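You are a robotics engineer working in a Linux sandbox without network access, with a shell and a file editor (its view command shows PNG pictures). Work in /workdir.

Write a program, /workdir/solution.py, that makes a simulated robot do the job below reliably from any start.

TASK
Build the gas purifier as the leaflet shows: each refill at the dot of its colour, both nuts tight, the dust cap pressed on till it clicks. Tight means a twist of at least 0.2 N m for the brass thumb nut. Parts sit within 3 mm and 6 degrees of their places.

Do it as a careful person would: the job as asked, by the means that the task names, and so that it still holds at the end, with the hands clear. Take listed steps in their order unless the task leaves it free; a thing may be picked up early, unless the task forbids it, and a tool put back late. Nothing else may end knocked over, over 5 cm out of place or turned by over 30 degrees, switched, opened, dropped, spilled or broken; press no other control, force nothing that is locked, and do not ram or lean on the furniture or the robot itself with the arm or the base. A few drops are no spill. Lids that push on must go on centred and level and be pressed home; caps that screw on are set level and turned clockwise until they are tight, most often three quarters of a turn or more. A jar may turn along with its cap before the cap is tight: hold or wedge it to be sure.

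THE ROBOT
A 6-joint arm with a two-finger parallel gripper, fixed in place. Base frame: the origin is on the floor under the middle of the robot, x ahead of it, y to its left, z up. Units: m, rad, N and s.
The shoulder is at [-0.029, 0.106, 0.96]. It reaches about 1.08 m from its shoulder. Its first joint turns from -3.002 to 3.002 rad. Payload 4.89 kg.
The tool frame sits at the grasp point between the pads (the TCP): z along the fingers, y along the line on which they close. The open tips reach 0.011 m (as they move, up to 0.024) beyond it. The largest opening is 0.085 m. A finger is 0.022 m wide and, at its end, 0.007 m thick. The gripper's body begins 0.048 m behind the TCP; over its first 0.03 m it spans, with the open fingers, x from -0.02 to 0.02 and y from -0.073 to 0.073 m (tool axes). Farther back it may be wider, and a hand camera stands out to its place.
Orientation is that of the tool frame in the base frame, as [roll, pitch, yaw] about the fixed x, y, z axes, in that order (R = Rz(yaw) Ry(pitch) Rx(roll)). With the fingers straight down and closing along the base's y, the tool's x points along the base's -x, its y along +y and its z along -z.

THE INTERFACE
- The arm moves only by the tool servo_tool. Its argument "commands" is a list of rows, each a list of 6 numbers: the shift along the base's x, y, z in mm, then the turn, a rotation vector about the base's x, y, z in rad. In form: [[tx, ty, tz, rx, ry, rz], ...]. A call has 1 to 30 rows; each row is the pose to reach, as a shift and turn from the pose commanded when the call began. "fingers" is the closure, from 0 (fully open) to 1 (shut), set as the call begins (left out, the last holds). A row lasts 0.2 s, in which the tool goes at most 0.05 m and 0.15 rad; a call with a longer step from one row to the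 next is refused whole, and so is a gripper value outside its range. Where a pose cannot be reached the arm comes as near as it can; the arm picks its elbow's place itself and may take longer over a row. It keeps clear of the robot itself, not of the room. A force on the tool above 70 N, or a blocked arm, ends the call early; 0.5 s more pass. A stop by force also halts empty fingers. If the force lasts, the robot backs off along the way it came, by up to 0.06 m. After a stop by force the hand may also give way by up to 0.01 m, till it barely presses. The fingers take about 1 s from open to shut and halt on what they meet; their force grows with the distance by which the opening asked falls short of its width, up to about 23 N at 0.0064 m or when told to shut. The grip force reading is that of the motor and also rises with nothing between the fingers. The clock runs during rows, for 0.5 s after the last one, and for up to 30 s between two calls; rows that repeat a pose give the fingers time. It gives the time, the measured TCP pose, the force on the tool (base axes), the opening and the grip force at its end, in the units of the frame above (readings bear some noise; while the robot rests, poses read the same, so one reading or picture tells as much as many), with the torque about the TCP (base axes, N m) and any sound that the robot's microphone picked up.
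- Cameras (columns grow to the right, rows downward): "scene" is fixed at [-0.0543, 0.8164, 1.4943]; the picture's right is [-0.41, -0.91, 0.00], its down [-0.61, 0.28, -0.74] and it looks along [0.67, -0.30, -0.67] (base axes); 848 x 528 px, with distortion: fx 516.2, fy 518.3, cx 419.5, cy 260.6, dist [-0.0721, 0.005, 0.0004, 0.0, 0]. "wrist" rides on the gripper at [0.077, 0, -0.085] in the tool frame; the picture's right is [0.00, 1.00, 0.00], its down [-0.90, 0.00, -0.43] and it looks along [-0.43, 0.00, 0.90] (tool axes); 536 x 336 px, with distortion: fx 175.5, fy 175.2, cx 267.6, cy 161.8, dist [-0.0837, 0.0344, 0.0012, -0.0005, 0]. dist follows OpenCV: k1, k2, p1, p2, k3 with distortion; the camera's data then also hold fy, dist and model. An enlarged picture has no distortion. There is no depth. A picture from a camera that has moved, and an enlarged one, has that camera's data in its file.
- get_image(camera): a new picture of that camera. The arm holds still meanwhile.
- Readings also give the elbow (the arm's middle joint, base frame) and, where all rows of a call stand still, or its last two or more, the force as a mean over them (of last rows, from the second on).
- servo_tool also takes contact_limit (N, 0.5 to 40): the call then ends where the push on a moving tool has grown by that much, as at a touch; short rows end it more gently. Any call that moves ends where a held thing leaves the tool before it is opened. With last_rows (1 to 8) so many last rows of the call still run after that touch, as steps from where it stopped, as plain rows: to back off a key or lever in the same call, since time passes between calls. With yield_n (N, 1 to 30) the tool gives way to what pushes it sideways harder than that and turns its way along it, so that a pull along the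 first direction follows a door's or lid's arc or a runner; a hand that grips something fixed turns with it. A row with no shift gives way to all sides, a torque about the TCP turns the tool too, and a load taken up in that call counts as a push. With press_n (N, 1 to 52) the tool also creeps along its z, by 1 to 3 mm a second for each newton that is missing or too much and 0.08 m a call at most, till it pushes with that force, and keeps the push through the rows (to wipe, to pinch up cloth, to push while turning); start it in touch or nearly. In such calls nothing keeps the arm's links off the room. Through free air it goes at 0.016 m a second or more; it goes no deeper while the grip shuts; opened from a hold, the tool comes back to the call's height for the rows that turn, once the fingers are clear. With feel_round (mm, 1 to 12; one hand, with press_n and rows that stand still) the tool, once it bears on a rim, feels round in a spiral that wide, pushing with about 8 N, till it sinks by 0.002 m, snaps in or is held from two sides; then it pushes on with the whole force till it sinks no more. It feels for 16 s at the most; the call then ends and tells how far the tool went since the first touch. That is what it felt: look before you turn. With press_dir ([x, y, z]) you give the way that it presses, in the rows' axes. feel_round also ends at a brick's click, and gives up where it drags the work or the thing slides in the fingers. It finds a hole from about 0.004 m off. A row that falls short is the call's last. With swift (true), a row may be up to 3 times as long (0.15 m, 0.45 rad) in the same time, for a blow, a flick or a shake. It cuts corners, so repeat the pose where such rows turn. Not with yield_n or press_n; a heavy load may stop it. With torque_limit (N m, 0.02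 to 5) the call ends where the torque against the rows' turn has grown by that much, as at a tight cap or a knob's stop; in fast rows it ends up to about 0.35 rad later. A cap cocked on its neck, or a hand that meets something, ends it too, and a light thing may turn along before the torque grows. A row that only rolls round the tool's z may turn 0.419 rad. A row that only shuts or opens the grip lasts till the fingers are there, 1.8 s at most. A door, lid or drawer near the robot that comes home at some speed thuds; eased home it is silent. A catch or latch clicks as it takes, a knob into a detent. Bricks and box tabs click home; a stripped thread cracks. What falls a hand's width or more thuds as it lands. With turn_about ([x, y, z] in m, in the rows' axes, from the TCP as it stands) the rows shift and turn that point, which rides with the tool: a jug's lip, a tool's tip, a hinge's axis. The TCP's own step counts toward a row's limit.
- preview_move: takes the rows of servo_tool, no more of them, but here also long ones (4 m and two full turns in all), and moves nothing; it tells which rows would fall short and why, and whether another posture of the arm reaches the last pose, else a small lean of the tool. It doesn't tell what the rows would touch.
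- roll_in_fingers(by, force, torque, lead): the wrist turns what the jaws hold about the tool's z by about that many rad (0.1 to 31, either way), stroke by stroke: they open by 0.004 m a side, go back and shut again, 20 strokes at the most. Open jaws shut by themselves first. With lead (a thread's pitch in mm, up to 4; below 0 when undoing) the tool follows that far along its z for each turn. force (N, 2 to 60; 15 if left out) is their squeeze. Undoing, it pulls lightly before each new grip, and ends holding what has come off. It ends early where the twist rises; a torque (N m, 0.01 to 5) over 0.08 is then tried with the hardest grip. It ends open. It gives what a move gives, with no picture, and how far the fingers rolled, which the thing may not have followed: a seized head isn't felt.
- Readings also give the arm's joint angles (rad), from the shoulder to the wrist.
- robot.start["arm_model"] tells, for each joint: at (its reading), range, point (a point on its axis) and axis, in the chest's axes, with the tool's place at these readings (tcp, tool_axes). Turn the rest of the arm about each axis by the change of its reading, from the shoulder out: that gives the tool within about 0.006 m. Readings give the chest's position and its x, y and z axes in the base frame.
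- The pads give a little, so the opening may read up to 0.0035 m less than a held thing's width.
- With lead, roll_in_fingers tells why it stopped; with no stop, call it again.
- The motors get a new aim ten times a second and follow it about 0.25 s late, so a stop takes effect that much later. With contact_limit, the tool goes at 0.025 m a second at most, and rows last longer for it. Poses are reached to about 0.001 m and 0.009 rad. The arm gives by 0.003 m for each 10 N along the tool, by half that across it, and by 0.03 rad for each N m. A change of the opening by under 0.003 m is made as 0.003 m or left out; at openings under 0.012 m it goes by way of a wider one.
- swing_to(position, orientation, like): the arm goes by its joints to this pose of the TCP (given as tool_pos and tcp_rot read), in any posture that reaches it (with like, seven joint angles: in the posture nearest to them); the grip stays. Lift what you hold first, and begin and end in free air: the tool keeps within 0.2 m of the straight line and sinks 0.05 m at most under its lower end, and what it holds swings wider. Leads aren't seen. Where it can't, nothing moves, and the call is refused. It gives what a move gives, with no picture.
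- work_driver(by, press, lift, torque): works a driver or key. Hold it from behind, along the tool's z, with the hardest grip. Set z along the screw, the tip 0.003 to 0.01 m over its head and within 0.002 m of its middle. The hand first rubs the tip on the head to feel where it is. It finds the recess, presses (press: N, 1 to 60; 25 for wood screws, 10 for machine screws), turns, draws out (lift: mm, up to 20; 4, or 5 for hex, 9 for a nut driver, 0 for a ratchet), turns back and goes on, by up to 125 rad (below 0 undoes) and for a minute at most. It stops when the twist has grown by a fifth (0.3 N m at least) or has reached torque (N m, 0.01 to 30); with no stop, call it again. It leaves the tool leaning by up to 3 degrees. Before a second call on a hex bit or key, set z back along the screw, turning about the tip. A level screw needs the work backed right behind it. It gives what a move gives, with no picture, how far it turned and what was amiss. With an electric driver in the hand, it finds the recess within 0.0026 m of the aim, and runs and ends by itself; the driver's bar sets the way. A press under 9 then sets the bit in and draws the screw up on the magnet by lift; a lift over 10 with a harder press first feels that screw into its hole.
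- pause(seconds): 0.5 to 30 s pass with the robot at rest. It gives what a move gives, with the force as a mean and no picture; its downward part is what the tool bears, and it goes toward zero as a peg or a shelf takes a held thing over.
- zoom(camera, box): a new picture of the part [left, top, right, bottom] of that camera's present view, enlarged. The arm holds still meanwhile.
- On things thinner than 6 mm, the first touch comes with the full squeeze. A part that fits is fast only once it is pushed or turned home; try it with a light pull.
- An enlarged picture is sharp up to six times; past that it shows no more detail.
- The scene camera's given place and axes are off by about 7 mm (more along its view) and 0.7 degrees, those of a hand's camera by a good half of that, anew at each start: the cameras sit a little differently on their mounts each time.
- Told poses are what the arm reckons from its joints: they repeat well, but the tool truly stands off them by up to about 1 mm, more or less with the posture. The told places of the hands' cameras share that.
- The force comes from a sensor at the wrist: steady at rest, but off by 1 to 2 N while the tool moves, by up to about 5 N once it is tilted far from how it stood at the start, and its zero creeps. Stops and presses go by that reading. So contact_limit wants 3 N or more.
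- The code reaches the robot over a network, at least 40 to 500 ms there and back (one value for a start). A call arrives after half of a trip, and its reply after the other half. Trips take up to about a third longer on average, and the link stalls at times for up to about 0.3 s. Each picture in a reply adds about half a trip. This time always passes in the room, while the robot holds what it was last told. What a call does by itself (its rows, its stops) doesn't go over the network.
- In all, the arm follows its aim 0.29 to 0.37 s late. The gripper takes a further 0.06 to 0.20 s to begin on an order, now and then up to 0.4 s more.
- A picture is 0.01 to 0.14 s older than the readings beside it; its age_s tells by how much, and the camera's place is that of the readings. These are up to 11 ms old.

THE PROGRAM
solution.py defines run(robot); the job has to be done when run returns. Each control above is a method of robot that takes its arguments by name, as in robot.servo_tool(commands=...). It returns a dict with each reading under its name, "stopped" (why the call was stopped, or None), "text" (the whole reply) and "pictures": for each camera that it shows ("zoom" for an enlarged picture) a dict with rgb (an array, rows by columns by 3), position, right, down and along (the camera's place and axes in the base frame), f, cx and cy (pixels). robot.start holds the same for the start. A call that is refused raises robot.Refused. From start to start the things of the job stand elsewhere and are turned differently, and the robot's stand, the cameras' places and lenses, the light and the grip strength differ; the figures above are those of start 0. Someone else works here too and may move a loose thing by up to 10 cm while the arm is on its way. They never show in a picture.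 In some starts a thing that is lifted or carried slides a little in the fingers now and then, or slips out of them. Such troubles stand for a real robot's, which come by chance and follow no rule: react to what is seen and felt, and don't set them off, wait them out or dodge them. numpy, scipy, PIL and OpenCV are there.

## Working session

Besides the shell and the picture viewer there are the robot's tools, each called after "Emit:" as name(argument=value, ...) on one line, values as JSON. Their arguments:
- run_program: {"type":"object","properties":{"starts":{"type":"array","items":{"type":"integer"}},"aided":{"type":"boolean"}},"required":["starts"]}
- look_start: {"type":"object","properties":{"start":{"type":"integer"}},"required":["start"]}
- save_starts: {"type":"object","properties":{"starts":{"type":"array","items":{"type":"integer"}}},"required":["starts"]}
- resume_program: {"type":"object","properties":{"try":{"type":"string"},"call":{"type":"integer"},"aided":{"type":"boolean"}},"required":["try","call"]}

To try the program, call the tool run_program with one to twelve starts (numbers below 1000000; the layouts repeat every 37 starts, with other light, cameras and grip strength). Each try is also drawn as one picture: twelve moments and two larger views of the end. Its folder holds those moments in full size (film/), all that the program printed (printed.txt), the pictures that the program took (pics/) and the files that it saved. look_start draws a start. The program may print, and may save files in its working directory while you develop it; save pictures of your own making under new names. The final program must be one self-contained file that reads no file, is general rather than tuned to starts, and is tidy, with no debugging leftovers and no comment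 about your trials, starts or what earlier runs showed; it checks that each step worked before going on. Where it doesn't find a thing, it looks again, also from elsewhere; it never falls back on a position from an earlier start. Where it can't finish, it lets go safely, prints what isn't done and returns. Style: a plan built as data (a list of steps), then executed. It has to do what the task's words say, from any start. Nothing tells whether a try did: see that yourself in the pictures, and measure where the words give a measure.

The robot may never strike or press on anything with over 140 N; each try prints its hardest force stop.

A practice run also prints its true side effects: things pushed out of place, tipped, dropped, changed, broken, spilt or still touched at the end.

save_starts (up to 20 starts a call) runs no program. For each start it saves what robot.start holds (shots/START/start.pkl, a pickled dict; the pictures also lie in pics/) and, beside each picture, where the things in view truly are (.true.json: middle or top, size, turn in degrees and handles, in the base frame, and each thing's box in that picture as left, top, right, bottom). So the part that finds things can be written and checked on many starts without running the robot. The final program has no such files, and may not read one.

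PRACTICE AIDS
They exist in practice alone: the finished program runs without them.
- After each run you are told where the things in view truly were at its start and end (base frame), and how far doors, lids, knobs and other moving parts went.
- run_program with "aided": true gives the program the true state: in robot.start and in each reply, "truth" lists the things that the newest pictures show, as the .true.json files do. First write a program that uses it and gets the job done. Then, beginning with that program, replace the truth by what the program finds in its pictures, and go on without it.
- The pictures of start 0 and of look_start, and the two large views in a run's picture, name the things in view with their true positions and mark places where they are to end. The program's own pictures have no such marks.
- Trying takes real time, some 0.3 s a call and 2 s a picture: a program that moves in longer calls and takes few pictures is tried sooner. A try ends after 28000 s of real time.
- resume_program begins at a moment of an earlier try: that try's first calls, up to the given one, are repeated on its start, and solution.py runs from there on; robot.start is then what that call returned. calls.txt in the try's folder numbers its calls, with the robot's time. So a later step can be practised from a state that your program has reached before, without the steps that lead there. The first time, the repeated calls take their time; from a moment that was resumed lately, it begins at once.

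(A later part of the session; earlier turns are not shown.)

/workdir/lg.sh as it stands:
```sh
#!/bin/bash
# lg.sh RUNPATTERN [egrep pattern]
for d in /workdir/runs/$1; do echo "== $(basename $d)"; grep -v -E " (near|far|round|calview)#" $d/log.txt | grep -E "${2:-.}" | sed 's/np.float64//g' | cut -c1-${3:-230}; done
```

Emit:
run_program(starts=[6,8,11,15], aided=true)

```text
start 6: the program ran to its end; ended at 2359 s after 1374 calls; force stops 0; side effects: none; picture: runs/044_start6/film.png
truly, at the start (base frame, m): purifier base middle [0.551, 0.553, 0.838], turned -11.0 degrees; red seal ring middle [0.226, 0.75, 0.768], turned -46.0 degrees; bronze frit middle [0.276, 0.799, 0.768], turned -46.0 degrees; blue moisture refill middle [0.419, 0.793, 0.794], turned 79.0 degrees; clear sleeve middle [0.94, 0.319, 0.801], turned -37.0 degrees; sleeve head middle [0.7, 0.396, 0.772], turned -45.0 degrees; red seal ring middle [0.279, 0.696, 0.768], turned -46.0 degrees; bronze frit middle [0.329, 0.745, 0.768], turned -46.0 degrees; green oxygen refill middle [0.33, 0.874, 0.794], turned -8.0 degrees; clear sleeve middle [0.809, 0.532, 0.767], turned -40.0 degrees; sleeve head middle [0.765, 0.388, 0.772], turned -38.0 degrees; red seal ring middle [0.331, 0.642, 0.768], turned -46.0 degrees; bronze frit middle [0.381, 0.691, 0.768], turned -46.0 degrees; black hydrocarbon refill middle [0.415, 0.851, 0.794], turned -139.0 degrees; clear sleeve middle [0.875, 0.44, 0.801], turned 160.0 degrees; sleeve head middle [0.806, 0.29, 0.772], turned -45.0 degrees
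truly, at the end (base frame, m): purifier base middle [0.551, 0.552, 0.838], turned -11.0 degrees; red seal ring middle [0.303, 0.893, 0.76], turned -34.0 degrees; blue moisture refill middle [0.501, 0.565, 0.836], turned 148.0 degrees; clear sleeve middle [0.559, 0.554, 0.828], turned 34.0 degrees; sleeve head middle [0.5, 0.566, 0.889], turned -6.0 degrees; red seal ring middle [0.311, 0.654, 0.777], turned -89.0 degrees; green oxygen refill middle [0.559, 0.554, 0.836], turned 11.0 degrees; clear sleeve middle [0.618, 0.542, 0.828], turned -21.0 degrees; sleeve head middle [0.618, 0.542, 0.886], turned 10.0 degrees; red seal ring middle [0.5, 0.566, 0.779], turned 113.0 degrees; black hydrocarbon refill middle [0.618, 0.543, 0.836], turned -127.0 degrees; clear sleeve middle [0.5, 0.566, 0.833], turned 157.0 degrees; sleeve head middle [0.559, 0.555, 0.886], turned -27.0 degrees; teal clamp bar middle [0.56, 0.554, 0.903], turned 169.0 degrees; brass thumb nut middle [0.453, 0.575, 0.917], turned -41.0 degrees; brass thumb nut middle [0.665, 0.533, 0.917], turned -150.0 degrees
seal ring at the blue dot: the fingers did not close on the seal ring
seal ring at the blue dot: the fingers did not close on the seal ring
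seal ring at the blue dot: stopped in row 7: the held thing left the tool; the commanded pose is now the measured one
seal ring at the green dot: the fingers did not close on the seal ring
seal ring at the green dot: there is no room to grip the seal ring
seal ring at the green dot: the fingers did not close on the seal ring
seal ring at the green dot: there is no room to grip the seal ring
FAILED seal ring at the green dot 4 attempts have failed
seal ring at the black dot: there is no room to grip the seal ring
seal ring at the black dot: there is no room to grip the seal ring
seal ring at the black dot: there is no room to grip the seal ring
seal ring at the black dot: there is no room to grip the seal ring
FAILED seal ring at the black dot 4 attempts have failed
sleeve at the green dot: the top of the sleeve is -6 mm off
sleeve at the green dot: the sleeve does not go on
sleeve at the green dot: the sleeve does not go on
sleeve at the green dot: the sleeve does not go on
FAILED sleeve at the green dot 4 attempts have failed
sleeve at the black dot: the top of the sleeve is -6 mm off
sleeve at the black dot: no loose sleeve is to be seen
sleeve at the black dot: no loose sleeve is to be seen
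sleeve at the black dot: no loose sleeve is to be seen
FAILED sleeve at the black dot 4 attempts have failed
all done

start 8: the program ran to its end; ended at 1569 s after 713 calls; force stops 0; side effects: none; picture: runs/044_start8/film.png
truly, at the start (base frame, m): purifier base middle [0.583, 0.506, 0.838], turned 150.0 degrees; red seal ring middle [0.25, 0.689, 0.768], turned -41.0 degrees; bronze frit middle [0.295, 0.742, 0.768], turned -41.0 degrees; blue moisture refill middle [0.476, 0.772, 0.794], turned -14.0 degrees; clear sleeve middle [0.722, 0.59, 0.801], turned -67.0 degrees; sleeve head middle [0.756, 0.403, 0.772], turned -77.0 degrees; red seal ring middle [0.307, 0.64, 0.768], turned -41.0 degrees; bronze frit middle [0.352, 0.694, 0.768], turned -41.0 degrees; green oxygen refill middle [0.306, 0.888, 0.762], turned 48.0 degrees; clear sleeve middle [0.906, 0.44, 0.801], turned 35.0 degrees; sleeve head middle [0.788, 0.308, 0.772], turned -45.0 degrees; red seal ring middle [0.364, 0.592, 0.768], turned -41.0 degrees; bronze frit middle [0.409, 0.645, 0.768], turned -41.0 degrees; black hydrocarbon refill middle [0.435, 0.856, 0.784], turned 138.0 degrees; clear sleeve middle [0.774, 0.527, 0.801], turned 27.0 degrees; sleeve head middle [0.841, 0.255, 0.772], turned -45.0 degrees
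truly, at the end (base frame, m): purifier base middle [0.583, 0.506, 0.838], turned 150.0 degrees; red seal ring middle [0.523, 0.538, 0.779], turned 130.0 degrees; bronze frit middle [0.524, 0.537, 0.795], turned -171.0 degrees; blue moisture refill middle [0.626, 0.476, 0.836], turned -135.0 degrees; clear sleeve middle [0.627, 0.476, 0.833], turned 173.0 degrees; sleeve head middle [0.576, 0.507, 0.889], turned -108.0 degrees; red seal ring middle [0.576, 0.507, 0.779], turned 101.0 degrees; bronze frit middle [0.575, 0.507, 0.795], turned 159.0 degrees; green oxygen refill middle [0.576, 0.507, 0.836], turned -1.0 degrees; clear sleeve middle [0.524, 0.538, 0.833], turned -61.0 degrees; sleeve head middle [0.627, 0.477, 0.889], turned 165.0 degrees; red seal ring middle [0.627, 0.476, 0.779], turned -143.0 degrees; bronze frit middle [0.627, 0.476, 0.795], turned -161.0 degrees; black hydrocarbon refill middle [0.523, 0.537, 0.836], turned -21.0 degrees; clear sleeve middle [0.576, 0.507, 0.833], turned -73.0 degrees; sleeve head middle [0.523, 0.537, 0.889], turned -126.0 degrees
all done

start 11: the program ran to its end; ended at 864 s after 460 calls; force stops 0; side effects: pur refill2 is still touched; picture: runs/044_start11/film.png
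truly, at the start (base frame, m): purifier base middle [0.464, 0.527, 0.838], turned -64.0 degrees; red seal ring middle [0.145, 0.725, 0.768], turned -44.0 degrees; bronze frit middle [0.193, 0.776, 0.768], turned -44.0 degrees; blue moisture refill middle [0.396, 0.803, 0.786], turned -97.0 degrees; clear sleeve middle [0.619, 0.596, 0.801], turned 88.0 degrees; sleeve head middle [0.629, 0.396, 0.772], turned -45.0 degrees; red seal ring middle [0.199, 0.674, 0.768], turned -44.0 degrees; bronze frit middle [0.247, 0.724, 0.768], turned -44.0 degrees; green oxygen refill middle [0.268, 0.877, 0.794], turned -17.0 degrees; clear sleeve middle [0.799, 0.457, 0.801], turned 117.0 degrees; sleeve head middle [0.682, 0.343, 0.772], turned -45.0 degrees; red seal ring middle [0.253, 0.622, 0.768], turned -44.0 degrees; bronze frit middle [0.301, 0.672, 0.768], turned -44.0 degrees; black hydrocarbon refill middle [0.35, 0.879, 0.762], turned -38.0 degrees; clear sleeve middle [0.903, 0.374, 0.768], turned -85.0 degrees; sleeve head middle [0.731, 0.321, 0.772], turned -45.0 degrees
truly, at the end (base frame, m): purifier base middle [0.464, 0.527, 0.838], turned -64.0 degrees; red seal ring middle [0.496, 0.467, 0.779], turned -72.0 degrees; bronze frit middle [0.497, 0.468, 0.795], turned -34.0 degrees; blue moisture refill middle [0.444, 0.575, 0.836], turned -41.0 degrees; clear sleeve middle [0.619, 0.596, 0.801], turned 88.0 degrees; sleeve head middle [0.629, 0.396, 0.772], turned -45.0 degrees; red seal ring middle [0.47, 0.521, 0.779], turned -151.0 degrees; bronze frit middle [0.47, 0.521, 0.795], turned -83.0 degrees; green oxygen refill middle [0.47, 0.521, 0.836], turned 44.0 degrees; clear sleeve middle [0.799, 0.457, 0.801], turned 117.0 degrees; sleeve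 head middle [0.682, 0.343, 0.772], turned -45.0 degrees; red seal ring middle [0.443, 0.575, 0.779], turned -59.0 degrees; bronze frit middle [0.443, 0.575, 0.795], turned -31.0 degrees; black hydrocarbon refill middle [0.34, 0.464, 0.862], turned -152.0 degrees; clear sleeve middle [0.903, 0.374, 0.768], turned -85.0 degrees; sleeve head middle [0.731, 0.321, 0.772], turned -45.0 degrees
          ^^^^^^^^^^^^^^^^
  File "solution.py", line 1302, in go
    stopped = self.arm.move(*way, **options)
  File "solution.py", line 504, in move
    return self.run_rows(poses + poses[-1:] * rest, **options)
           ~~~~~~~~~~~~~^^^^^^^^^^^^^^^^^^^^^^^^^^^^^^^^^^^^^^
  File "solution.py", line 496, in run_rows
    stopped = self.read(self.robot.servo_tool(commands=commands, **options))
                        ~~~~~~~~~~~~~~~~~~~~~^^^^^^^^^^^^^^^^^^^^^^^^^^^^^^
  File "solution.py", line 2021, in g
    r=f(**k); CALLS[0]+=1; return r
           ~~~~~~~~~~~~^^
Refused: row 5 steps farther than a row can; nothing moved

During handling of the above exception, another exception occurred:

Traceback (most recent call last):
  File "solution.py", line 2059, in run
    try: B.carry_out(step)
         ~~~~~~~~~~~^^^^^^
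  File "solution.py", line 1712, in carry_out
    doubts = max(doubts + 1, 2 * self.empty_hand())
                                 ~~~~~~~~~~~~~~~^^
  File "solution.py", line 1663, in empty_hand
    self.set_down(place)
    ~~~~~~~~~~~~~^^^^^^^
  File "solution.py", line 1647, in set_down
    self.travel(shifted(place, 30 * MM * Z) @ self.grip)
    ~~~~~~~~~~~^^^^^^^^^^^^^^^^^^^^^^^^^^^^^^^^^^^^^^^^^
  File "solution.py", line 1307, in travel
    self.go(*self.bench.route(self.arm.tool, tool, max(self.arm.opening, opening or 0), self.load, self.grip),
    ~~~~~~~^^^^^^^^^^^^^^^^^^^^^^^^^^^^^^^^^^^^^^^^^^^^^^^^^^^^^^^^^^^^^^^^^^^^^^^^^^^^^^^^^^^^^^^^^^^^^^^^^^^
  File "solution.py", line 1302, in go
    stopped = self.arm.move(*way, **options)
  File "solution.py", line 504, in move
    return self.run_rows(poses + poses[-1:] * rest, **options)
           ~~~~~~~~~~~~~^^^^^^^^^^^^^^^^^^^^^^^^^^^^^^^^^^^^^^
  File "solution.py", line 496, in run_rows
    stopped = self.read(self.robot.servo_tool(commands=commands, **options))
                        ~~~~~~~~~~~~~~~~~~~~~^^^^^^^^^^^^^^^^^^^^^^^^^^^^^^
  File "solution.py", line 2021, in g
    r=f(**k); CALLS[0]+=1; return r
Refused: row 4 steps farther than a row can; nothing moved

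start 15: the program ran to its end; ended at 1728 s after 860 calls; force stops 0; side effects: none; picture: runs/044_start15/film.png
truly, at the start (base frame, m): purifier base middle [0.543, 0.381, 0.838], turned 13.0 degrees; red seal ring middle [0.223, 0.599, 0.768], turned -44.0 degrees; bronze frit middle [0.271, 0.649, 0.768], turned -44.0 degrees; blue moisture refill middle [0.442, 0.61, 0.794], turned -44.0 degrees; clear sleeve middle [0.902, 0.32, 0.767], turned -58.0 degrees; sleeve head middle [0.667, 0.268, 0.772], turned 86.0 degrees; red seal ring middle [0.277, 0.547, 0.768], turned -44.0 degrees; bronze frit middle [0.325, 0.597, 0.768], turned -44.0 degrees; green oxygen refill middle [0.322, 0.728, 0.794], turned -77.0 degrees; clear sleeve middle [0.924, 0.268, 0.767], turned 142.0 degrees; sleeve head middle [0.753, 0.202, 0.772], turned -45.0 degrees; red seal ring middle [0.331, 0.495, 0.768], turned -44.0 degrees; bronze frit middle [0.379, 0.545, 0.768], turned -44.0 degrees; black hydrocarbon refill middle [0.425, 0.673, 0.794], turned 161.0 degrees; clear sleeve middle [0.811, 0.391, 0.801], turned -152.0 degrees; sleeve head middle [0.806, 0.148, 0.772], turned -45.0 degrees
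truly, at the end (base frame, m): purifier base middle [0.542, 0.381, 0.838], turned 13.0 degrees; red seal ring middle [0.549, 0.386, 0.779], turned -72.0 degrees; blue moisture refill middle [0.49, 0.372, 0.836], turned -59.0 degrees; clear sleeve middle [0.549, 0.386, 0.833], turned 45.0 degrees; sleeve head middle [0.49, 0.372, 0.889], turned 160.0 degrees; red seal ring middle [0.491, 0.371, 0.779], turned 33.0 degrees; bronze frit middle [0.549, 0.386, 0.795], turned 2.0 degrees; green oxygen refill middle [0.549, 0.385, 0.836], turned -44.0 degrees; clear sleeve middle [0.607, 0.4, 0.833], turned -122.0 degrees; sleeve head middle [0.549, 0.386, 0.889], turned 39.0 degrees; red seal ring middle [0.607, 0.4, 0.779], turned 165.0 degrees; bronze frit middle [0.491, 0.371, 0.795], turned -40.0 degrees; black hydrocarbon refill middle [0.607, 0.4, 0.836], turned -147.0 degrees; clear sleeve middle [0.49, 0.372, 0.833], turned -118.0 degrees; sleeve head middle [0.607, 0.4, 0.889], turned 9.0 degrees; teal clamp bar middle [0.548, 0.386, 0.903], turned 13.0 degrees
dust cap on the port: the dust cap is not where it was seen
seal ring at the blue dot: the fingers did not close on the seal ring
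black refill at its dot: stopped in row 6: the held thing left the tool; the commanded pose is now the measured one
all done
```

```bash
cd /workdir; ./lg.sh '044_start8' 'STEP|TROUBLE|nut|roll|stage|top|set' 200; ./lg.sh '044_start15' 'STEP|TROUBLE|nut|roll|stage|top|set' 200
```

```text
== 044_start8
  55.3 spot thumb nut [((1.93), array([576., 278., 758.]), 0), ((1.83), array([796., 208., 765.]), 0)]
  55.3 STEP 0 dust cap on the port call 42
 126.7 STEP 1 seal ring at the blue dot call 66
 191.6 STEP 2 seal ring at the green dot call 105
 255.2 settle -140.00 [np.float32(11.319323), np.float32(10.337555)]
 286.6 STEP 3 seal ring at the black dot call 160
 348.5 settle -30.00 [np.float32(7.206377), np.float32(10.068654)]
 370.8 STEP 4 frit at the blue dot call 213
 414.1 top -1.33 [-0.10 -0.60 1.60]
 415.3 STEP 5 frit at the green dot call 239
 457.5 top -1.45 [0.00 0.50 1.10]
 458.8 STEP 6 frit at the black dot call 265
 500.0 top -1.68 [-0.80 0.20 1.50]
 501.3 STEP 7 blue refill at its dot call 291
 543.4 top -1.42 [-0.50 -0.50 1.10]
 544.6 STEP 8 green refill at its dot call 317
 553.6 stage ((2.317891286129535), 60, [30, 30], (1.734723475976807e-16), array([479., 443., 762.]))
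 576.2 set 5.35
 586.3 stage ((0.0019005535553888472), 45, [45, 45], (0.9999999999999999), array([441., 423., 750.]))
 607.6 set 7.29
 649.6 top -1.47 [-0.60 -0.40 2.00]
 650.9 STEP 9 black refill at its dot call 379
 660.5 stage ((6.564228053635422), -62, [20, 62], (1.0), array([200., 788., 750.]))
 681.0 set 5.98
 724.5 top -1.78 [0.00 -0.10 1.80]
 725.8 STEP 10 sleeve at the blue dot call 423
 778.6 top -0.72 [-0.50 -1.10 1.80]
 779.9 STEP 11 sleeve at the green dot call 450
 832.0 top -1.43 [0.20 -0.50 2.20]
 833.2 STEP 12 sleeve at the black dot call 477
 841.4 stage ((0.0013604282930616694), -45, [45, 45], (0.9999999999999999), array([399., 452., 750.]))
 864.0 set 6.11
 913.4 top -0.95 [-0.20 0.20 1.80]
 914.6 STEP 13 sleeve head at the blue dot call 522
 955.7 top -0.57 [0.20 -0.40 2.10]
 957.0 STEP 14 sleeve head at the green dot call 548
 995.1 top -0.49 [-0.50 -0.40 2.10]
 996.4 STEP 15 sleeve head at the black dot call 574
1036.1 top -0.89 [-0.20 -0.20 1.70]
1037.3 STEP 16 clamp bar over the studs call 600
1084.9 top 0.07 [-0.10 0.10 2.20]
1086.1 STEP 17 thumb nut at the blue end call 629
1093.2 spot thumb nut [((1.75), array([576., 278., 758.]), 0)]
1093.2 seek#193 thumb nut ((0.98), 0.77, True) [-0.37 0.31 -0.20] 0.67 0.00
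1120.9 nut#200 0.86 [-107.74 34.14 165.27] [-108.16 33.98 222.18]
1188.2 roll None 0]] | fingers rolled: 16.057 | strokes: 6 [0.05 0.08 0.01] 39.60
1189.9 nut#201 0.91 [-107.77 33.80 163.04] [-108.10 34.47 184.38]
1255.8 roll None 0]] | fingers rolled: 15.708 | strokes: 6 [0.08 0.05 0.03] 39.60
1257.5 nut#202 0.92 [-107.68 33.75 160.20] [-107.83 34.40 184.88]
1306.1 roll the twist at the wrist rose to the torque asked for 0]] | fingers rolled: 6.388 | strokes: 5 | stopped: the twist at the wrist rose to the torque asked for [0.05 0.01 0.02] 40.40
1307.8 nut#203 0.95 [-108.46 34.43 159.07] [-108.22 34.29 186.08]
1309.8 STEP 18 thumb nut at the black end call 667
1316.2 spot thumb nut [((1.86), array([795., 209., 765.]), 0)]
1316.2 seek#205 thumb nut ((1.0), 0.87, True) [-0.26 0.32 0.95] 8.45 0.00
1342.8 nut#212 0.92 [108.37 34.25 165.00] [108.12 34.04 221.47]
1409.9 roll None 0]] | fingers rolled: 15.882 | strokes: 6 [0.08 0.01 0.02] 39.60
1411.6 nut#213 0.90 [108.61 33.94 162.28] [108.04 34.57 185.87]
1478.2 roll None 0]] | fingers rolled: 15.708 | strokes: 6 [0.06 0.11 0.02] 39.60
1480.0 nut#214 0.94 [108.46 33.84 159.91] [108.20 34.31 185.17]
1528.8 roll the twist at the wrist rose to the torque asked for 0]] | fingers rolled: 6.632 | strokes: 5 | stopped: the twist at the wrist rose to the torque asked for [0.02 0.06 0.00] 40.40
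1530.5 nut#215 0.91 [107.92 34.43 158.51] [108.06 34.35 186.17]
1532.6 STEP 19 first thumb nut still tight call 705
1538.8 nut#216 0.88 [-107.68 34.14 158.77] [-108.74 34.67 221.37]
1563.6 roll the twist at the wrist rose to the torque asked for 0]] | fingers rolled: 0.0 | strokes: 2 | stopped: the twist at the wrist rose to the torque asked for [0.02 -0.02 -0.01] 40.40
1565.3 nut#217 0.88 [-108.13 34.30 159.11] [-107.77 33.62 186.37]
== 044_start15
  57.7 spot thumb nut [((1.87), array([579., 131., 757.]), 0), ((1.8), array([760., 102., 764.]), 0)]
  57.7 STEP 0 dust cap on the port call 42
 102.8 TROUBLE the dust cap is not where it was seen
 150.5 STEP 1 seal ring at the blue dot call 83
 189.4 TROUBLE the fingers did not close on the seal ring
 261.9 settle -140.00 [np.float32(7.0239596), np.float32(5.8890324)]
 284.9 STEP 2 seal ring at the green dot call 177
 341.5 settle -140.00 [np.float32(11.319323), np.float32(10.669)]
 368.9 STEP 3 seal ring at the black dot call 231
 403.9 spot thumb nut [((1.8), array([760., 102., 764.]), 0), ((1.78), array([580., 131., 756.]), 0)]
 474.3 spot thumb nut [((1.79), array([760., 102., 764.]), 0), ((1.76), array([580., 131., 756.]), 0)]
 538.6 settle -40.00 [np.float32(7.2049565), np.float32(7.8294225)]
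 561.9 STEP 4 frit at the blue dot call 338
 605.5 top -1.14 [-0.80 0.70 0.50]
 606.7 STEP 5 frit at the green dot call 364
 645.3 top -1.15 [-0.60 0.50 1.00]
 646.6 STEP 6 frit at the black dot call 391
 685.5 top -1.87 [0.20 0.60 0.00]
 686.7 STEP 7 blue refill at its dot call 417
 727.4 top -1.02 [-0.10 0.70 1.00]
 728.7 STEP 8 green refill at its dot call 443
 767.8 top -1.58 [-0.70 0.10 0.60]
 769.1 STEP 9 black refill at its dot call 469
 791.0 TROUBLE stopped in row 6: the held thing left the tool; the commanded pose is now the measured one
 825.6 spot thumb nut [((1.88), array([580., 131., 757.]), 0), ((1.82), array([760., 102., 764.]), 0)]
 891.3 top -1.66 [-0.20 0.60 0.40]
 892.6 STEP 10 sleeve at the blue dot call 539
 939.2 top -0.02 [0.00 0.70 1.00]
 940.4 STEP 11 sleeve at the green dot call 566
 949.1 stage ((5.476716602409036), 45, [46, 45], (0.9999999999999999), array([515., 526., 749.]))
 970.6 set 6.42
1017.7 top 0.05 [-0.90 0.30 0.90]
1019.0 STEP 12 sleeve at the black dot call 611
1026.2 stage ((0.5786323536111027), -45, [45, 45], (0.9999999999999999), array([515., 526., 749.]))
1053.2 set 6.68
1100.0 top -0.28 [-0.90 0.50 1.10]
1101.3 STEP 13 sleeve head at the blue dot call 656
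1138.8 top 0.12 [0.10 1.10 1.60]
1140.1 STEP 14 sleeve head at the green dot call 682
1179.4 top -0.17 [-0.20 0.60 1.20]
1180.6 STEP 15 sleeve head at the black dot call 708
1217.9 top -0.63 [-0.10 1.10 0.00]
1219.1 STEP 16 clamp bar over the studs call 735
1261.1 feel 0]] | stopped in row 8: it sank and bears again, or is held from two sides; the commanded pose is now the measured one
1282.4 top 0.04 [-0.10 0.60 1.00]
1283.7 STEP 17 thumb nut at the blue end call 774
1290.0 spot thumb nut [((1.82), array([579., 131., 756.]), 0)]
1290.0 seek#255 thumb nut ((1.0), 0.82, True) [-0.29 -0.03 -0.35] -0.02 0.00
1319.6 feel 0.0, 1.0]] | stopped in row 8: it sank and bears again, or is held from two sides; the commanded pose is now the measured one
1325.3 nut#262 0.87 [-107.25 33.25 166.22] [-107.73 34.08 221.89]
1394.5 roll None 0]] | fingers rolled: 19.548 | strokes: 7 [-0.06 -0.10 0.01] 39.20
1396.1 nut#263 0.95 [-108.31 34.03 162.84] [-107.31 34.08 184.69]
1461.1 roll None 0]] | fingers rolled: 15.708 | strokes: 6 [-0.10 -0.07 -0.01] 40.30
1462.8 nut#264 0.95 [-108.00 34.02 160.67] [-108.01 33.32 185.19]
1490.4 roll the twist at the wrist rose to the torque asked for 0]] | fingers rolled: 2.286 | strokes: 3 | stopped: the twist at the wrist rose to the torque asked for [-0.02 -0.03 -0.02] 40.00
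1492.1 nut#265 0.93 [-108.51 33.42 160.21] [-108.01 33.74 186.09]
1494.2 STEP 18 thumb nut at the black end call 814
1501.6 spot thumb nut [((1.69), array([760., 103., 765.]), 0)]
1501.6 seek#267 thumb nut ((1.0), 0.72, True) [-0.54 0.12 1.37] 8.56 0.00
1533.2 nut#274 0.93 [108.72 33.72 164.74] [108.02 33.67 221.50]
1602.4 roll None 0]] | fingers rolled: 19.548 | strokes: 7 [-0.12 -0.05 -0.05] 38.90
1604.1 nut#275 0.87 [107.99 34.50 161.35] [108.16 34.26 183.60]
1669.2 roll None 0]] | fingers rolled: 15.708 | strokes: 6 [-0.06 -0.02 -0.02] 38.90
1670.2 nut#276 0.87 [108.02 34.37 158.81] [108.23 34.13 183.80]
1697.7 roll the twist at the wrist rose to the torque asked for 0]] | fingers rolled: 2.286 | strokes: 3 | stopped: the twist at the wrist rose to the torque asked for [-0.14 -0.06 -0.04] 39.20
1699.3 nut#277 0.91 [107.82 34.00 158.64] [108.26 34.23 186.70]
1701.5 STEP 19 first thumb nut still tight call 852
1706.4 nut#278 0.92 [-107.30 33.94 159.44] [-108.31 33.61 221.30]
1722.5 roll the twist at the wrist rose to the torque asked for 0]] | fingers rolled: 0.017 | strokes: 2 | stopped: the twist at the wrist rose to the torque asked for [-0.06 -0.05 -0.02] 40.30
1724.1 nut#279 0.86 [-107.21 34.07 159.00] [-107.54 34.66 187.50]
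```

View /workdir/runs/044_start8/film.png

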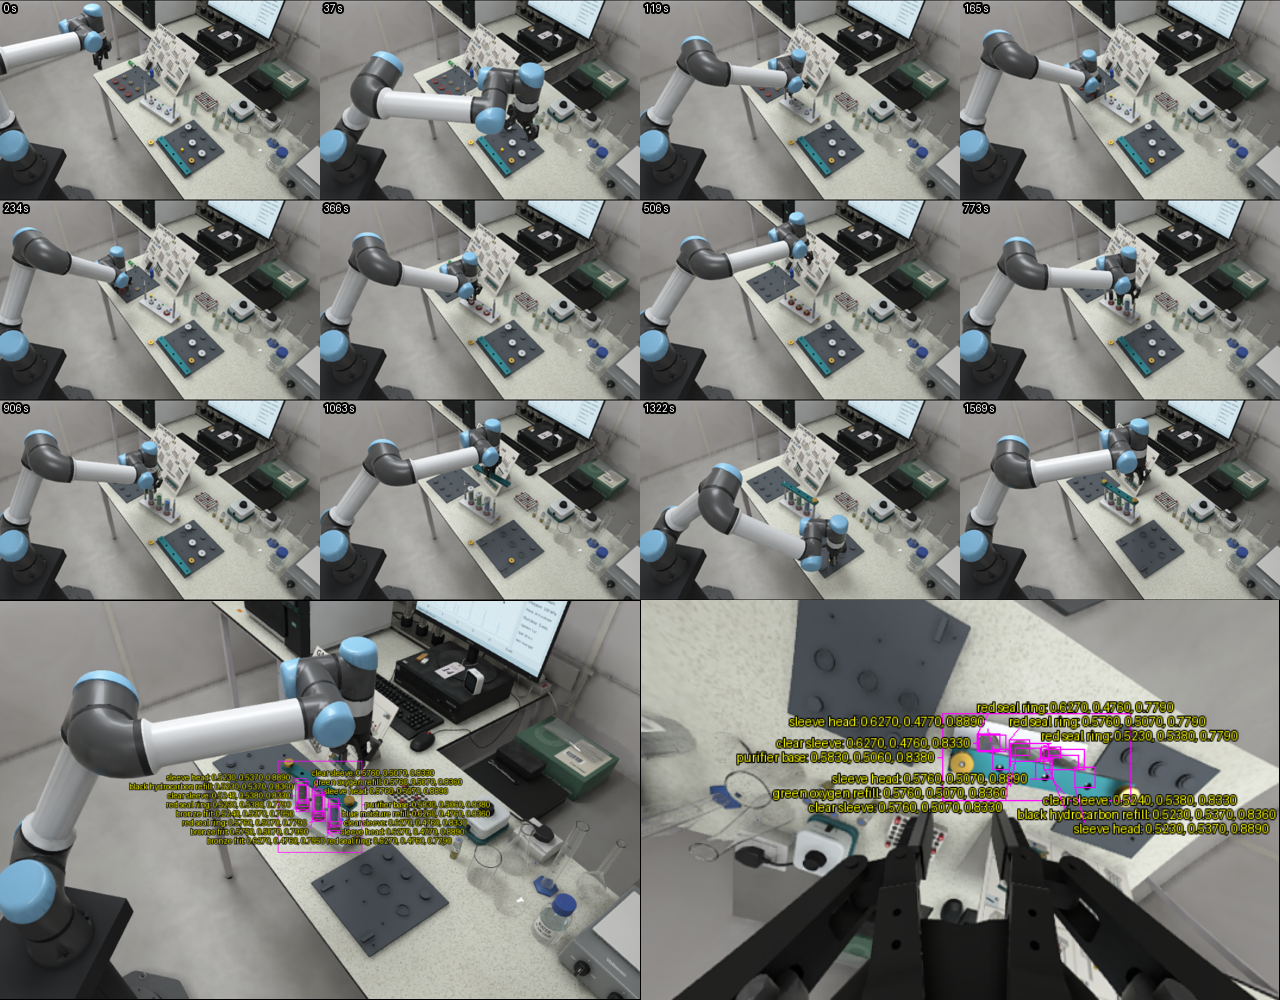

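```bash
cd /workdir && ./lg.sh '044_start6' '.' 200 | grep -v -E " (miss|base|lined|spot (clamp|dust|thumb|frit|blue|green|black|sleeve))" | awk '$1>120 && $1<760' | head -120
```

```text
 123.3 hover#32 0.77 1.00 [0.57 0.43 -0.17]
 140.3 spot seal ring [((1.81), array([369., 654., 762.]), 0)]
 140.3 seek#34 seal ring ((1.0), 0.81, True) [0.92 3.56 -0.44] 7.81 0.00
 140.3 carry ((2.7499513551219947), 0, -150)
 143.1 hover#36 0.81 1.00 [0.78 -0.20 -0.18]
 145.2 down 0.00
 147.1 grip 0.00 22.90 [-3.30 1.70 6.30]
 147.1 TROUBLE the fingers did not close on the seal ring
 158.3 spot seal ring [((1.92), array([375., 647., 761.]), 0)]
 158.3 seek#38 seal ring ((1.0), 0.92, True) [5.25 -6.03 -0.31] 7.31 0.00
 163.0 spot seal ring [((1.81), array([375., 647., 762.]), 0)]
 163.0 seek#41 seal ring ((1.0), 0.81, True) [-0.16 0.03 0.30] 7.62 0.00
 163.0 carry ((3.6227402726495357), 0, -150)
 166.0 hover#43 0.83 1.00 [0.85 -0.14 -0.07]
 168.2 down 0.00
 169.8 grip 0.00 18.70 [-4.20 2.00 7.50]
 169.8 TROUBLE the fingers did not close on the seal ring
 198.3 spot seal ring [((1.9), array([280., 697., 770.]), 0), ((1.87), array([228., 751., 770.]), 0), ((1.85), array([381., 640., 762.]), 0)]
 223.6 spot seal ring [((1.82), array([381., 640., 762.]), 0)]
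 223.6 seek#59 seal ring ((1.0), 0.82, True) [0.03 -0.16 0.32] 7.74 0.00
 223.6 carry ((1.928132812901568), 0, -150)
 228.5 hover#61 0.81 1.00 [0.12 -1.14 -0.38]
 230.7 down 0.00
 232.3 grip 19.10 28.90 [-0.30 -0.70 3.60]
 236.7 heard heard: thud
 236.7 TROUBLE stopped in row 7: the held thing left the tool; the commanded pose is now the measured one
 266.0 spot seal ring [((1.89), array([280., 697., 770.]), 0), ((1.85), array([228., 750., 771.]), 0), ((1.83), array([366., 621., 762.]), 0)]
 294.1 spot seal ring [((1.75), array([367., 620., 761.]), 0)]
 294.1 seek#77 seal ring ((1.0), 0.75, True) [0.57 -0.06 -0.14] 7.30 0.00
 294.1 carry ((0.9254308414020684), 0, -150)
 298.4 hover#79 0.78 1.00 [0.30 -1.10 -0.13]
 300.6 down 0.00
 302.1 grip 19.10 29.00 [-1.00 -1.70 4.20]
 313.3 ring#83 1.85 [0.19 -0.21 5.67] 15.55 102.97
 313.3 settle -40.00 [np.float32(7.0239596), np.float32(7.2102184)]
 322.5 hoop 39.30 2.00 [-0.48 -0.28 -0.11]
 323.6 drawn [-0.18 -0.28 -0.11] [-2.60 -0.90 0.70]
 328.9 tamp 22 -1.54 [-0.40 -0.40 2.70]
 332.7 tamp 30 -2.24 [-0.50 -0.30 2.00]
 334.8 ring#85 1.82 [-0.22 0.06 -0.78] 1.12 19.30
 334.8 STEP 2 seal ring at the green dot call 224
 343.2 spot seal ring [((1.75), array([280., 697., 770.]), 0)]
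 343.2 seek#87 seal ring ((1.0), 0.75, True) [-0.01 0.51 -0.50] 15.53 0.00
 347.0 hover#89 0.75 1.00 [0.74 -0.92 -0.34]
 364.9 spot seal ring [((1.84), array([291., 662., 762.]), 0)]
 364.9 seek#91 seal ring ((1.0), 0.84, True) [4.12 1.32 -0.51] 7.68 0.00
 364.9 carry ((2.269497175625201), 0, -90)
 368.4 hover#93 0.84 1.00 [0.17 0.53 -0.19]
 370.6 down 0.00
 372.3 grip 0.00 23.70 [-0.40 -0.60 0.10]
 372.3 TROUBLE the fingers did not close on the seal ring
 378.6 heard heard: thud
 383.0 spot seal ring [((1.76), array([312., 655., 779.]), 90)]
 383.0 seek#95 seal ring ((1.0), 0.76, True) [20.63 -7.36 17.55] 7.54 90.00
 389.0 spot seal ring [((1.7), array([312., 655., 778.]), 90)]
 389.0 seek#98 seal ring ((1.0), 0.7, True) [0.28 0.16 -1.13] 6.41 90.00
 389.0 carry None
 389.0 stage None
 389.0 TROUBLE there is no room to grip the seal ring
 418.1 spot seal ring [((1.89), array([228., 751., 770.]), 0), ((1.72), array([312., 656., 779.]), 90)]
 451.6 spot seal ring [((1.81), array([228., 751., 769.]), 0)]
 451.6 seek#115 seal ring ((1.0), 0.81, True) [-0.21 0.34 -1.03] 15.16 0.00
 455.8 hover#117 0.76 1.00 [0.98 -1.27 0.02]
 472.4 spot seal ring [((1.86), array([232., 709., 762.]), 0)]
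 472.4 seek#119 seal ring ((1.0), 0.86, True) [-2.65 -5.38 -0.69] 7.49 0.00
 472.4 carry ((3.0176647400085734), 0, -90)
 476.0 hover#121 0.84 1.00 [-0.07 0.89 -0.14]
 478.2 down 0.00
 479.8 grip 0.00 23.00 [-0.10 -0.20 0.30]
 479.8 TROUBLE the fingers did not close on the seal ring
 509.5 spot seal ring [((1.74), array([312., 655., 779.]), 90), ((0.77), array([785., 651., 792.]), 90)]
 538.8 heard heard: thud
 542.2 spot seal ring [((1.72), array([313., 655., 778.]), 90)]
 542.2 seek#137 seal ring ((1.0), 0.72, True) [0.36 -0.35 -0.70] 6.55 90.00
 542.2 carry None
 542.2 stage None
 542.2 TROUBLE there is no room to grip the seal ring
 546.4 FAILED seal ring at the green dot 4 attempts have failed
 546.4 STEP 3 seal ring at the black dot call 362
 551.3 spot seal ring []
 551.3 seek seal ring not found
 558.4 spot seal ring []
 558.4 seek seal ring not found
 568.7 spot seal ring [((1.79), array([312., 655., 778.]), 90)]
 568.7 seek#146 seal ring ((1.0), 0.79, True) [-0.16 -0.02 -0.20] 6.35 90.00
 568.7 carry None
 568.7 stage None
 568.7 TROUBLE there is no room to grip the seal ring
 577.8 spot seal ring [((1.79), array([313., 654., 778.]), 90)]
 577.8 seek#149 seal ring ((1.0), 0.79, True) [0.31 -0.46 0.26] 6.62 90.00
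 583.0 spot seal ring [((1.77), array([312., 655., 778.]), 90)]
 583.0 seek#152 seal ring ((1.0), 0.77, True) [-0.28 0.59 -0.14] 6.47 90.00
 583.0 carry None
 583.0 stage None
 583.0 TROUBLE there is no room to grip the seal ring
 612.6 spot seal ring [((1.73), array([312., 655., 779.]), 90), ((1.51), array([304., 893., 762.]), 0)]
 648.5 spot seal ring [((1.62), array([304., 894., 762.]), 0)]
 648.5 seek#169 seal ring ((0.88), 0.78, True) [0.18 0.48 -0.57] 7.79 0.00
 648.5 carry None
 648.5 stage None
 648.5 TROUBLE there is no room to grip the seal ring
 678.5 spot seal ring [((1.71), array([312., 656., 778.]), 90), ((1.48), array([304., 894., 762.]), 0)]
 713.2 spot seal ring [((1.61), array([304., 894., 762.]), 0)]
 713.2 seek#186 seal ring ((0.88), 0.76, True) [0.14 0.29 -0.41] 7.79 0.00
 713.2 carry None
 713.2 stage None
 713.2 TROUBLE there is no room to grip the seal ring
 718.4 FAILED seal ring at the black dot 4 attempts have failed
 718.4 STEP 4 frit at the blue dot call 470
 723.2 seek#189 frit ((0.94), 0.71, True) [0.61 0.46 -0.27] 13.62 0.00
 723.2 carry ((1.0696088397899812), 5, -140)
 727.8 hover#191 0.93 0.87 [0.68 -0.49 0.15]
 730.2 down 0.00
 731.6 grip 24.80 29.10 [-0.30 0.10 0.20]
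 735.5 load#193 0.73 [0.73 0.62 0.47 0.42 0.19 0.20] [0.11 -0.40 -0.02] [-0.00 -0.05 0.00] 24.80
 739.0 load#194 0.85 [0.85 0.71 0.47 0.34 0.22 0.15] [0.02 -0.45 -0.01] [-0.00 -0.06 0.00] 24.80
 743.9 lower [0.05 -0.25 -0.57] [-0.30 -0.40 0.20] [0.07 -0.04 0.01]
 749.8 top -2.31 [0.00 -0.60 0.60]
 750.8 STEP 5 frit at the green dot call 496
 757.6 seek#197 frit ((0.93), 0.72, True) [0.45 0.66 -0.68] 13.64 0.00
```

```bash
cd /workdir && ./lg.sh '044_start11' '.' 200 | awk '$1>690' | head -60;  ./lg.sh '044_start15' '.' 200 | grep -v -E " (miss|base|lined|spot (clamp|dust|thumb|frit|blue|green|black|sleeve))" | awk '($1>57 && $1<125) || ($1>150 && $1<230) || ($1>368 && $1<520)' | head -70
```

```text
== 044_start11
 716.0 spot green refill [((1.66), array([252., 871., 770.]), 90)]
 716.0 seek#122 green refill ((0.99), 0.67, True) [-0.27 0.69 0.34] 6.95 90.00
 716.0 carry None
 716.0 stage ((6.210549286203211), 62, [30, 62], (1.0), array([344., 455., 751.]))
 721.9 hover#124 0.87 0.96 [-0.66 0.52 0.40]
 726.9 down 0.00
 728.8 grip 23.90 27.70 [-1.10 2.70 2.00]
 736.0 load#125 0.83 [0.83 0.66 0.42 0.10 0.40 0.38] [-0.29 1.00 -0.23] [-0.14 0.13 -0.26] 23.90
 741.1 set 4.70
 754.3 spot green refill [((1.62), array([345., 455., 787.]), 0)]
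 754.3 seek#127 green refill ((0.97), 0.68, True) [0.81 0.56 1.54] 0.30 0.00
 754.3 carry ((0.0063100356929387535), 0, -90)
 757.5 hover#129 0.72 0.93 [-0.19 0.20 0.08]
 762.4 down 0.00
 764.0 grip 23.90 27.60 [-0.80 0.00 1.60]
 768.5 base#130 1.00 [1.00 1.00 1.00] [0.41 0.73 0.08] 0.98
 768.5 load#131 0.75 [0.75 0.65 0.43 0.43 0.54 0.49] [0.20 0.80 0.28] [0.11 -0.16 0.00] 23.90
 774.0 load#132 0.75 [0.75 0.72 0.47 0.45 0.57 0.54] [0.13 0.74 0.27] [0.07 -0.14 0.00] 23.90
 774.0 base#133 1.00 [1.00 1.00 1.00] [-0.27 0.01 0.06] -0.10
 777.3 miss 0.25 0.06
 777.3 lined [-0.22 -0.06 14.76]
 779.9 lower [0.10 -0.26 -0.34] [-0.90 0.50 0.90] [-0.08 -0.16 0.00]
 787.9 top -2.04 [-1.10 0.50 1.40]
 789.4 STEP 9 black refill at its dot call 425
 798.1 spot black refill [((0.94), array([354., 885., 762.]), 90)]
 798.1 seek#135 black refill ((0.6), 0.33, True) [4.32 7.03 0.61] -0.67 90.00
 798.1 carry None
 798.1 stage ((10.340338416130754), -45, [45, 45], (5.551115123125783e-17), array([324., 493., 763.]))
 805.3 hover#137 0.65 0.41 [-3.57 -3.16 0.04]
 811.2 down 0.00
 812.9 grip 23.50 28.10 [0.90 2.60 0.20]
 821.2 load#138 0.87 [0.87 0.05 -0.01 0.03 0.07 0.02] [0.09 0.51 -0.12] [0.21 0.27 0.22] 23.50
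 826.2 set 5.49
 840.7 spot black refill [((1.42), array([340., 464., 762.]), 90)]
 840.7 seek#140 black refill ((0.78), 0.65, True) [-1.37 2.37 -0.44] -0.98 90.00
 840.7 carry None
 840.7 stage ((0.20626654739006398), -45, [45, 45], (1.0), array([317., 502., 751.]))
 849.3 hover#142 0.82 0.79 [0.64 -0.88 -0.19]
 854.4 down 0.00
 856.0 grip 23.50 27.50 [-0.40 1.30 0.00]
 857.7 TROUBLE row 5 steps farther than a row can; nothing moved
 860.3 ERROR Refused('row 4 steps farther than a row can; nothing moved')
 863.2 ERROR Refused('row 3 steps farther than a row can; nothing moved')
  57.7 spot seal ring [((1.9), array([222., 598., 769.]), 0), ((1.9), array([276., 546., 769.]), 0), ((1.87), array([330., 494., 768.]), 0)]
  57.7 STEP 0 dust cap on the port call 42
  96.5 seek#22 dust cap ((0.85), 0.89, True) [-0.14 -0.17 0.60] 8.66 0.00
  96.5 carry ((5.735533682791826), -10, -160)
 102.8 hover#24 0.00 0.00 [0.00 0.00 0.00]
 102.8 TROUBLE the dust cap is not where it was seen
 113.8 seek#26 dust cap ((0.84), 0.96, True) [-28.43 33.25 -0.60] 8.07 0.00
 120.0 seek#29 dust cap ((0.85), 0.86, True) [-0.15 0.21 -0.51] 7.56 0.00
 120.0 carry ((5.600311790003488), -10, -160)
 123.4 hover#31 0.96 1.00 [0.22 -0.61 0.28]
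 150.5 STEP 1 seal ring at the blue dot call 83
 157.6 spot seal ring [((1.69), array([330., 495., 767.]), 0)]
 157.6 seek#37 seal ring ((1.0), 0.69, True) [0.21 0.29 -0.82] 15.25 0.00
 162.2 hover#39 0.75 1.00 [0.57 0.32 -0.02]
 181.1 spot seal ring [((1.8), array([369., 494., 759.]), 0)]
 181.1 seek#41 seal ring ((1.0), 0.8, True) [2.08 -1.07 -0.68] 7.54 0.00
 181.1 carry ((3.5404929507988614), 0, -150)
 184.7 hover#43 0.82 1.00 [0.85 -0.41 -0.27]
 187.6 down 0.00
 189.4 grip 0.00 33.20 [-0.50 1.50 -0.40]
 189.4 TROUBLE the fingers did not close on the seal ring
 199.4 spot seal ring []
 199.4 seek seal ring not found
 206.7 spot seal ring [((1.85), array([277., 546., 767.]), 0)]
 206.7 seek#48 seal ring ((1.0), 0.85, True) [0.64 0.26 -1.75] 14.98 0.00
 213.4 spot seal ring [((1.7), array([276., 546., 768.]), 0)]
 213.4 seek#51 seal ring ((1.0), 0.7, True) [-0.20 -0.30 0.89] 15.88 0.00
 216.5 hover#53 0.76 1.00 [0.38 0.35 -0.51]
 368.9 ring#77 1.79 [0.19 0.16 -0.75] 1.23 19.50
 368.9 STEP 3 seal ring at the black dot call 231
 403.9 spot seal ring [((1.68), array([341., 581., 769.]), 30)]
 433.9 spot seal ring []
 433.9 seek seal ring not found
 441.2 spot seal ring []
 441.2 seek seal ring not found
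 474.3 spot seal ring [((1.68), array([341., 581., 769.]), 30)]
 511.2 spot seal ring [((1.61), array([341., 581., 768.]), 26)]
 511.2 seek#113 seal ring ((1.0), 0.76, False) [0.40 0.17 -0.76] 7.74 26.46
 511.2 carry ((1.6300234451432059), 0, -140)
 515.8 hover#115 0.81 1.00 [-0.32 0.62 -0.21]
 519.6 down 0.00
```

```bash
cd /workdir && for d in runs/04[1-4]_*; do echo "== $d"; awk '/STEP [123] /{on=1} /STEP 4 /{on=0} on' $d/log.txt | grep -E "seek#|hover|down|grip |TROUBLE|ring#|heard" | awk '/seek#/{s=$0; next} /hover/{h=$0; next} /down/{d=$3; next} /grip /&&!/TROUBLE/{n=split(s,a," "); print $1, "low", a[n-1], "tilt", a[n], "down", d, "|", $3,$4,$5,$6,$7; next} /ring#/{print "      ring",$4,$5,$6,$7; next} {print "     ",$0}' | cut -c1-110; done; sed -n 75,90p runs/044_start6/calls.txt | cut -c1-200
```

```text
== runs/041_start2
== runs/042_start12
157.1 low 7.48 tilt 0.00 down 0.00 | 18.80 33.30 [-0.40 0.20 2.80]
      ring [0.70 -0.72 6.21] 21.92
      ring [0.31 0.15 -0.69] 1.22
227.5 low 8.06 tilt 20.82 down 0.00 | 18.80 35.40 [-4.40 -5.30 3.70]
      ring [-2.13 3.22 7.78] 23.03
      ring [-0.10 -0.59 -0.86] 1.40
305.1 low 7.77 tilt 12.27 down 0.00 | 18.80 35.90 [-0.30 -0.10 1.20]
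      ring [-4.86 1.00 7.08] 27.86
      ring [0.29 -0.08 -0.72] 0.64
== runs/042_start16
150.3 low 7.38 tilt 10.76 down 0.00 | 0.00 18.40 [0.80 0.90 1.20]
       150.3 TROUBLE the fingers did not close on the seal ring
174.0 low -0.79 tilt 0.00 down 0.00 | 18.70 25.60 [0.50 0.20 2.00]
      ring [-0.32 -0.01 -0.79] 1.13
227.6 low 5.15 tilt 14.51 down 0.00 | 19.20 26.00 [-0.30 1.50 2.50]
      ring [-0.41 -1.37 6.86] 23.32
      ring [0.31 -0.07 -0.81] 0.69
302.2 low 7.20 tilt 12.53 down 0.00 | 19.20 25.70 [0.70 1.00 1.80]
      ring [0.94 3.15 6.43] 26.98
      ring [0.12 -0.61 -0.46] 0.84
== runs/042_start2
155.1 low 7.64 tilt 0.00 down 0.00 | 18.50 41.00 [0.10 -0.20 1.00]
      ring [0.14 -0.19 -0.75] 1.29
209.2 low 7.73 tilt 12.28 down 0.00 | 18.70 40.20 [1.40 -0.60 0.50]
      ring [3.27 1.91 6.78] 27.11
      ring [0.53 0.43 0.19] 0.45
291.9 low 7.95 tilt 11.91 down 0.00 | 18.50 40.20 [1.10 -0.70 3.50]
      ring [1.72 2.81 6.30] 26.98
      ring [-0.09 -0.47 -0.76] 1.25
== runs/042_start7
161.5 low 7.19 tilt 0.00 down 0.00 | 0.00 20.70 [-0.10 0.10 -0.20]
       161.5 TROUBLE the fingers did not close on the seal ring
       168.1 heard heard: thud
188.2 low 8.06 tilt 17.96 down 0.00 | 18.30 28.70 [-0.10 -0.30 0.30]
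      ring [-0.95 4.21 6.84] 27.43
      ring [-0.29 -0.24 -0.79] 0.92
275.8 low 7.43 tilt 10.50 down 0.00 | 19.20 28.30 [-0.20 -0.60 2.60]
      ring [-1.73 0.29 6.26] 26.16
      ring [0.15 0.20 -0.77] 1.00
358.2 low 7.31 tilt 12.05 down 0.00 | 19.20 28.70 [0.30 -0.20 2.10]
      ring [0.56 4.15 6.96] 28.12
      ring [-0.32 0.27 -0.66] 1.09
== runs/043_start12
== runs/043_start16
== runs/043_start2
== runs/043_start7
== runs/044_start11
182.9 low 7.40 tilt 12.74 down 0.00 | 19.10 28.00 [-0.70 0.30 3.00]
      ring [-2.29 2.43 6.78] 26.95
      ring [-0.35 -0.05 -0.90] 0.99
279.0 low 7.54 tilt 12.29 down 0.00 | 18.90 27.40 [-0.60 0.30 0.50]
      ring [-2.10 0.85 6.22] 26.45
      ring [0.40 -0.30 -0.90] 0.84
377.8 low 7.31 tilt 12.30 down 0.00 | 19.10 27.50 [0.20 0.30 2.50]
      ring [1.03 2.66 6.58] 25.48
      ring [0.21 -0.47 -0.83] 0.69
== runs/044_start15
189.4 low 7.54 tilt 0.00 down 0.00 | 0.00 33.20 [-0.50 1.50 -0.40]
       189.4 TROUBLE the fingers did not close on the seal ring
246.0 low 7.39 tilt 12.47 down 0.00 | 17.90 44.00 [0.10 1.10 0.40]
      ring [-1.22 2.79 6.72] 27.24
      ring [0.00 -0.46 -0.86] 0.94
327.1 low 7.33 tilt 10.59 down 0.00 | 17.90 43.80 [-0.80 0.40 0.70]
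      ring [-1.47 -0.39 6.96] 24.76
      ring [0.19 0.16 -0.75] 1.23
521.4 low 7.74 tilt 26.46 down 0.00 | 18.50 43.50 [-0.30 0.30 1.30]
      ring [-2.75 -2.25 6.22] 26.17
      ring [0.35 0.21 -0.76] 1.37
== runs/044_start6
147.1 low 7.81 tilt 0.00 down 0.00 | 0.00 22.90 [-3.30 1.70 6.30]
       147.1 TROUBLE the fingers did not close on the seal ring
169.8 low 7.62 tilt 0.00 down 0.00 | 0.00 18.70 [-4.20 2.00 7.50]
       169.8 TROUBLE the fingers did not close on the seal ring
232.3 low 7.74 tilt 0.00 down 0.00 | 19.10 28.90 [-0.30 -0.70 3.60]
       236.7 heard heard: thud
       236.7 TROUBLE stopped in row 7: the held thing left the tool; the commanded pose is now the measured on
302.1 low 7.30 tilt 0.00 down 0.00 | 19.10 29.00 [-1.00 -1.70 4.20]
      ring [0.19 -0.21 5.67] 15.55
      ring [-0.22 0.06 -0.78] 1.12
372.3 low 7.68 tilt 0.00 down 0.00 | 0.00 23.70 [-0.40 -0.60 0.10]
       372.3 TROUBLE the fingers did not close on the seal ring
       378.6 heard heard: thud
       389.0 TROUBLE there is no room to grip the seal ring
479.8 low 7.49 tilt 0.00 down 0.00 | 0.00 23.00 [-0.10 -0.20 0.30]
       479.8 TROUBLE the fingers did not close on the seal ring
       538.8 heard heard: thud
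       542.2 TROUBLE there is no room to grip the seal ring
       568.7 TROUBLE there is no room to grip the seal ring
       583.0 TROUBLE there is no room to grip the seal ring
       648.5 TROUBLE there is no room to grip the seal ring
       713.2 TROUBLE there is no room to grip the seal ring
== runs/044_start8
167.1 low 7.66 tilt 11.84 down 0.00 | 18.90 38.80 [0.00 0.00 2.00]
      ring [0.13 -0.26 -0.70] 1.16
236.1 low 8.15 tilt 11.68 down 0.00 | 18.90 35.40 [-0.50 -0.40 2.80]
      ring [3.44 1.56 6.17] 26.95
      ring [-0.47 -0.40 -0.73] 1.06
331.2 low 7.25 tilt 12.29 down 0.00 | 17.90 39.00 [-1.00 -1.00 2.50]
      ring [-3.33 0.49 7.77] 21.37
      ring [0.43 -0.02 -0.84] 1.03
75 124.2 s servo_tool
76 125.5 s servo_tool
77 126.7 s servo_tool
78 128.3 s servo_tool
79 129.3 s servo_tool
80 130.5 s servo_tool
81 132.6 s servo_tool
82 133.6 s servo_tool
83 136.0 s servo_tool
84 136.1 s zoom
85 138.6 s servo_tool
86 138.6 s zoom
87 140.3 s servo_tool
88 140.3 s zoom
89 143.1 s servo_tool
90 143.1 s zoomawk: fatal: cannot open file `runs/041_start2/log.txt' for reading: No such file or directory
```

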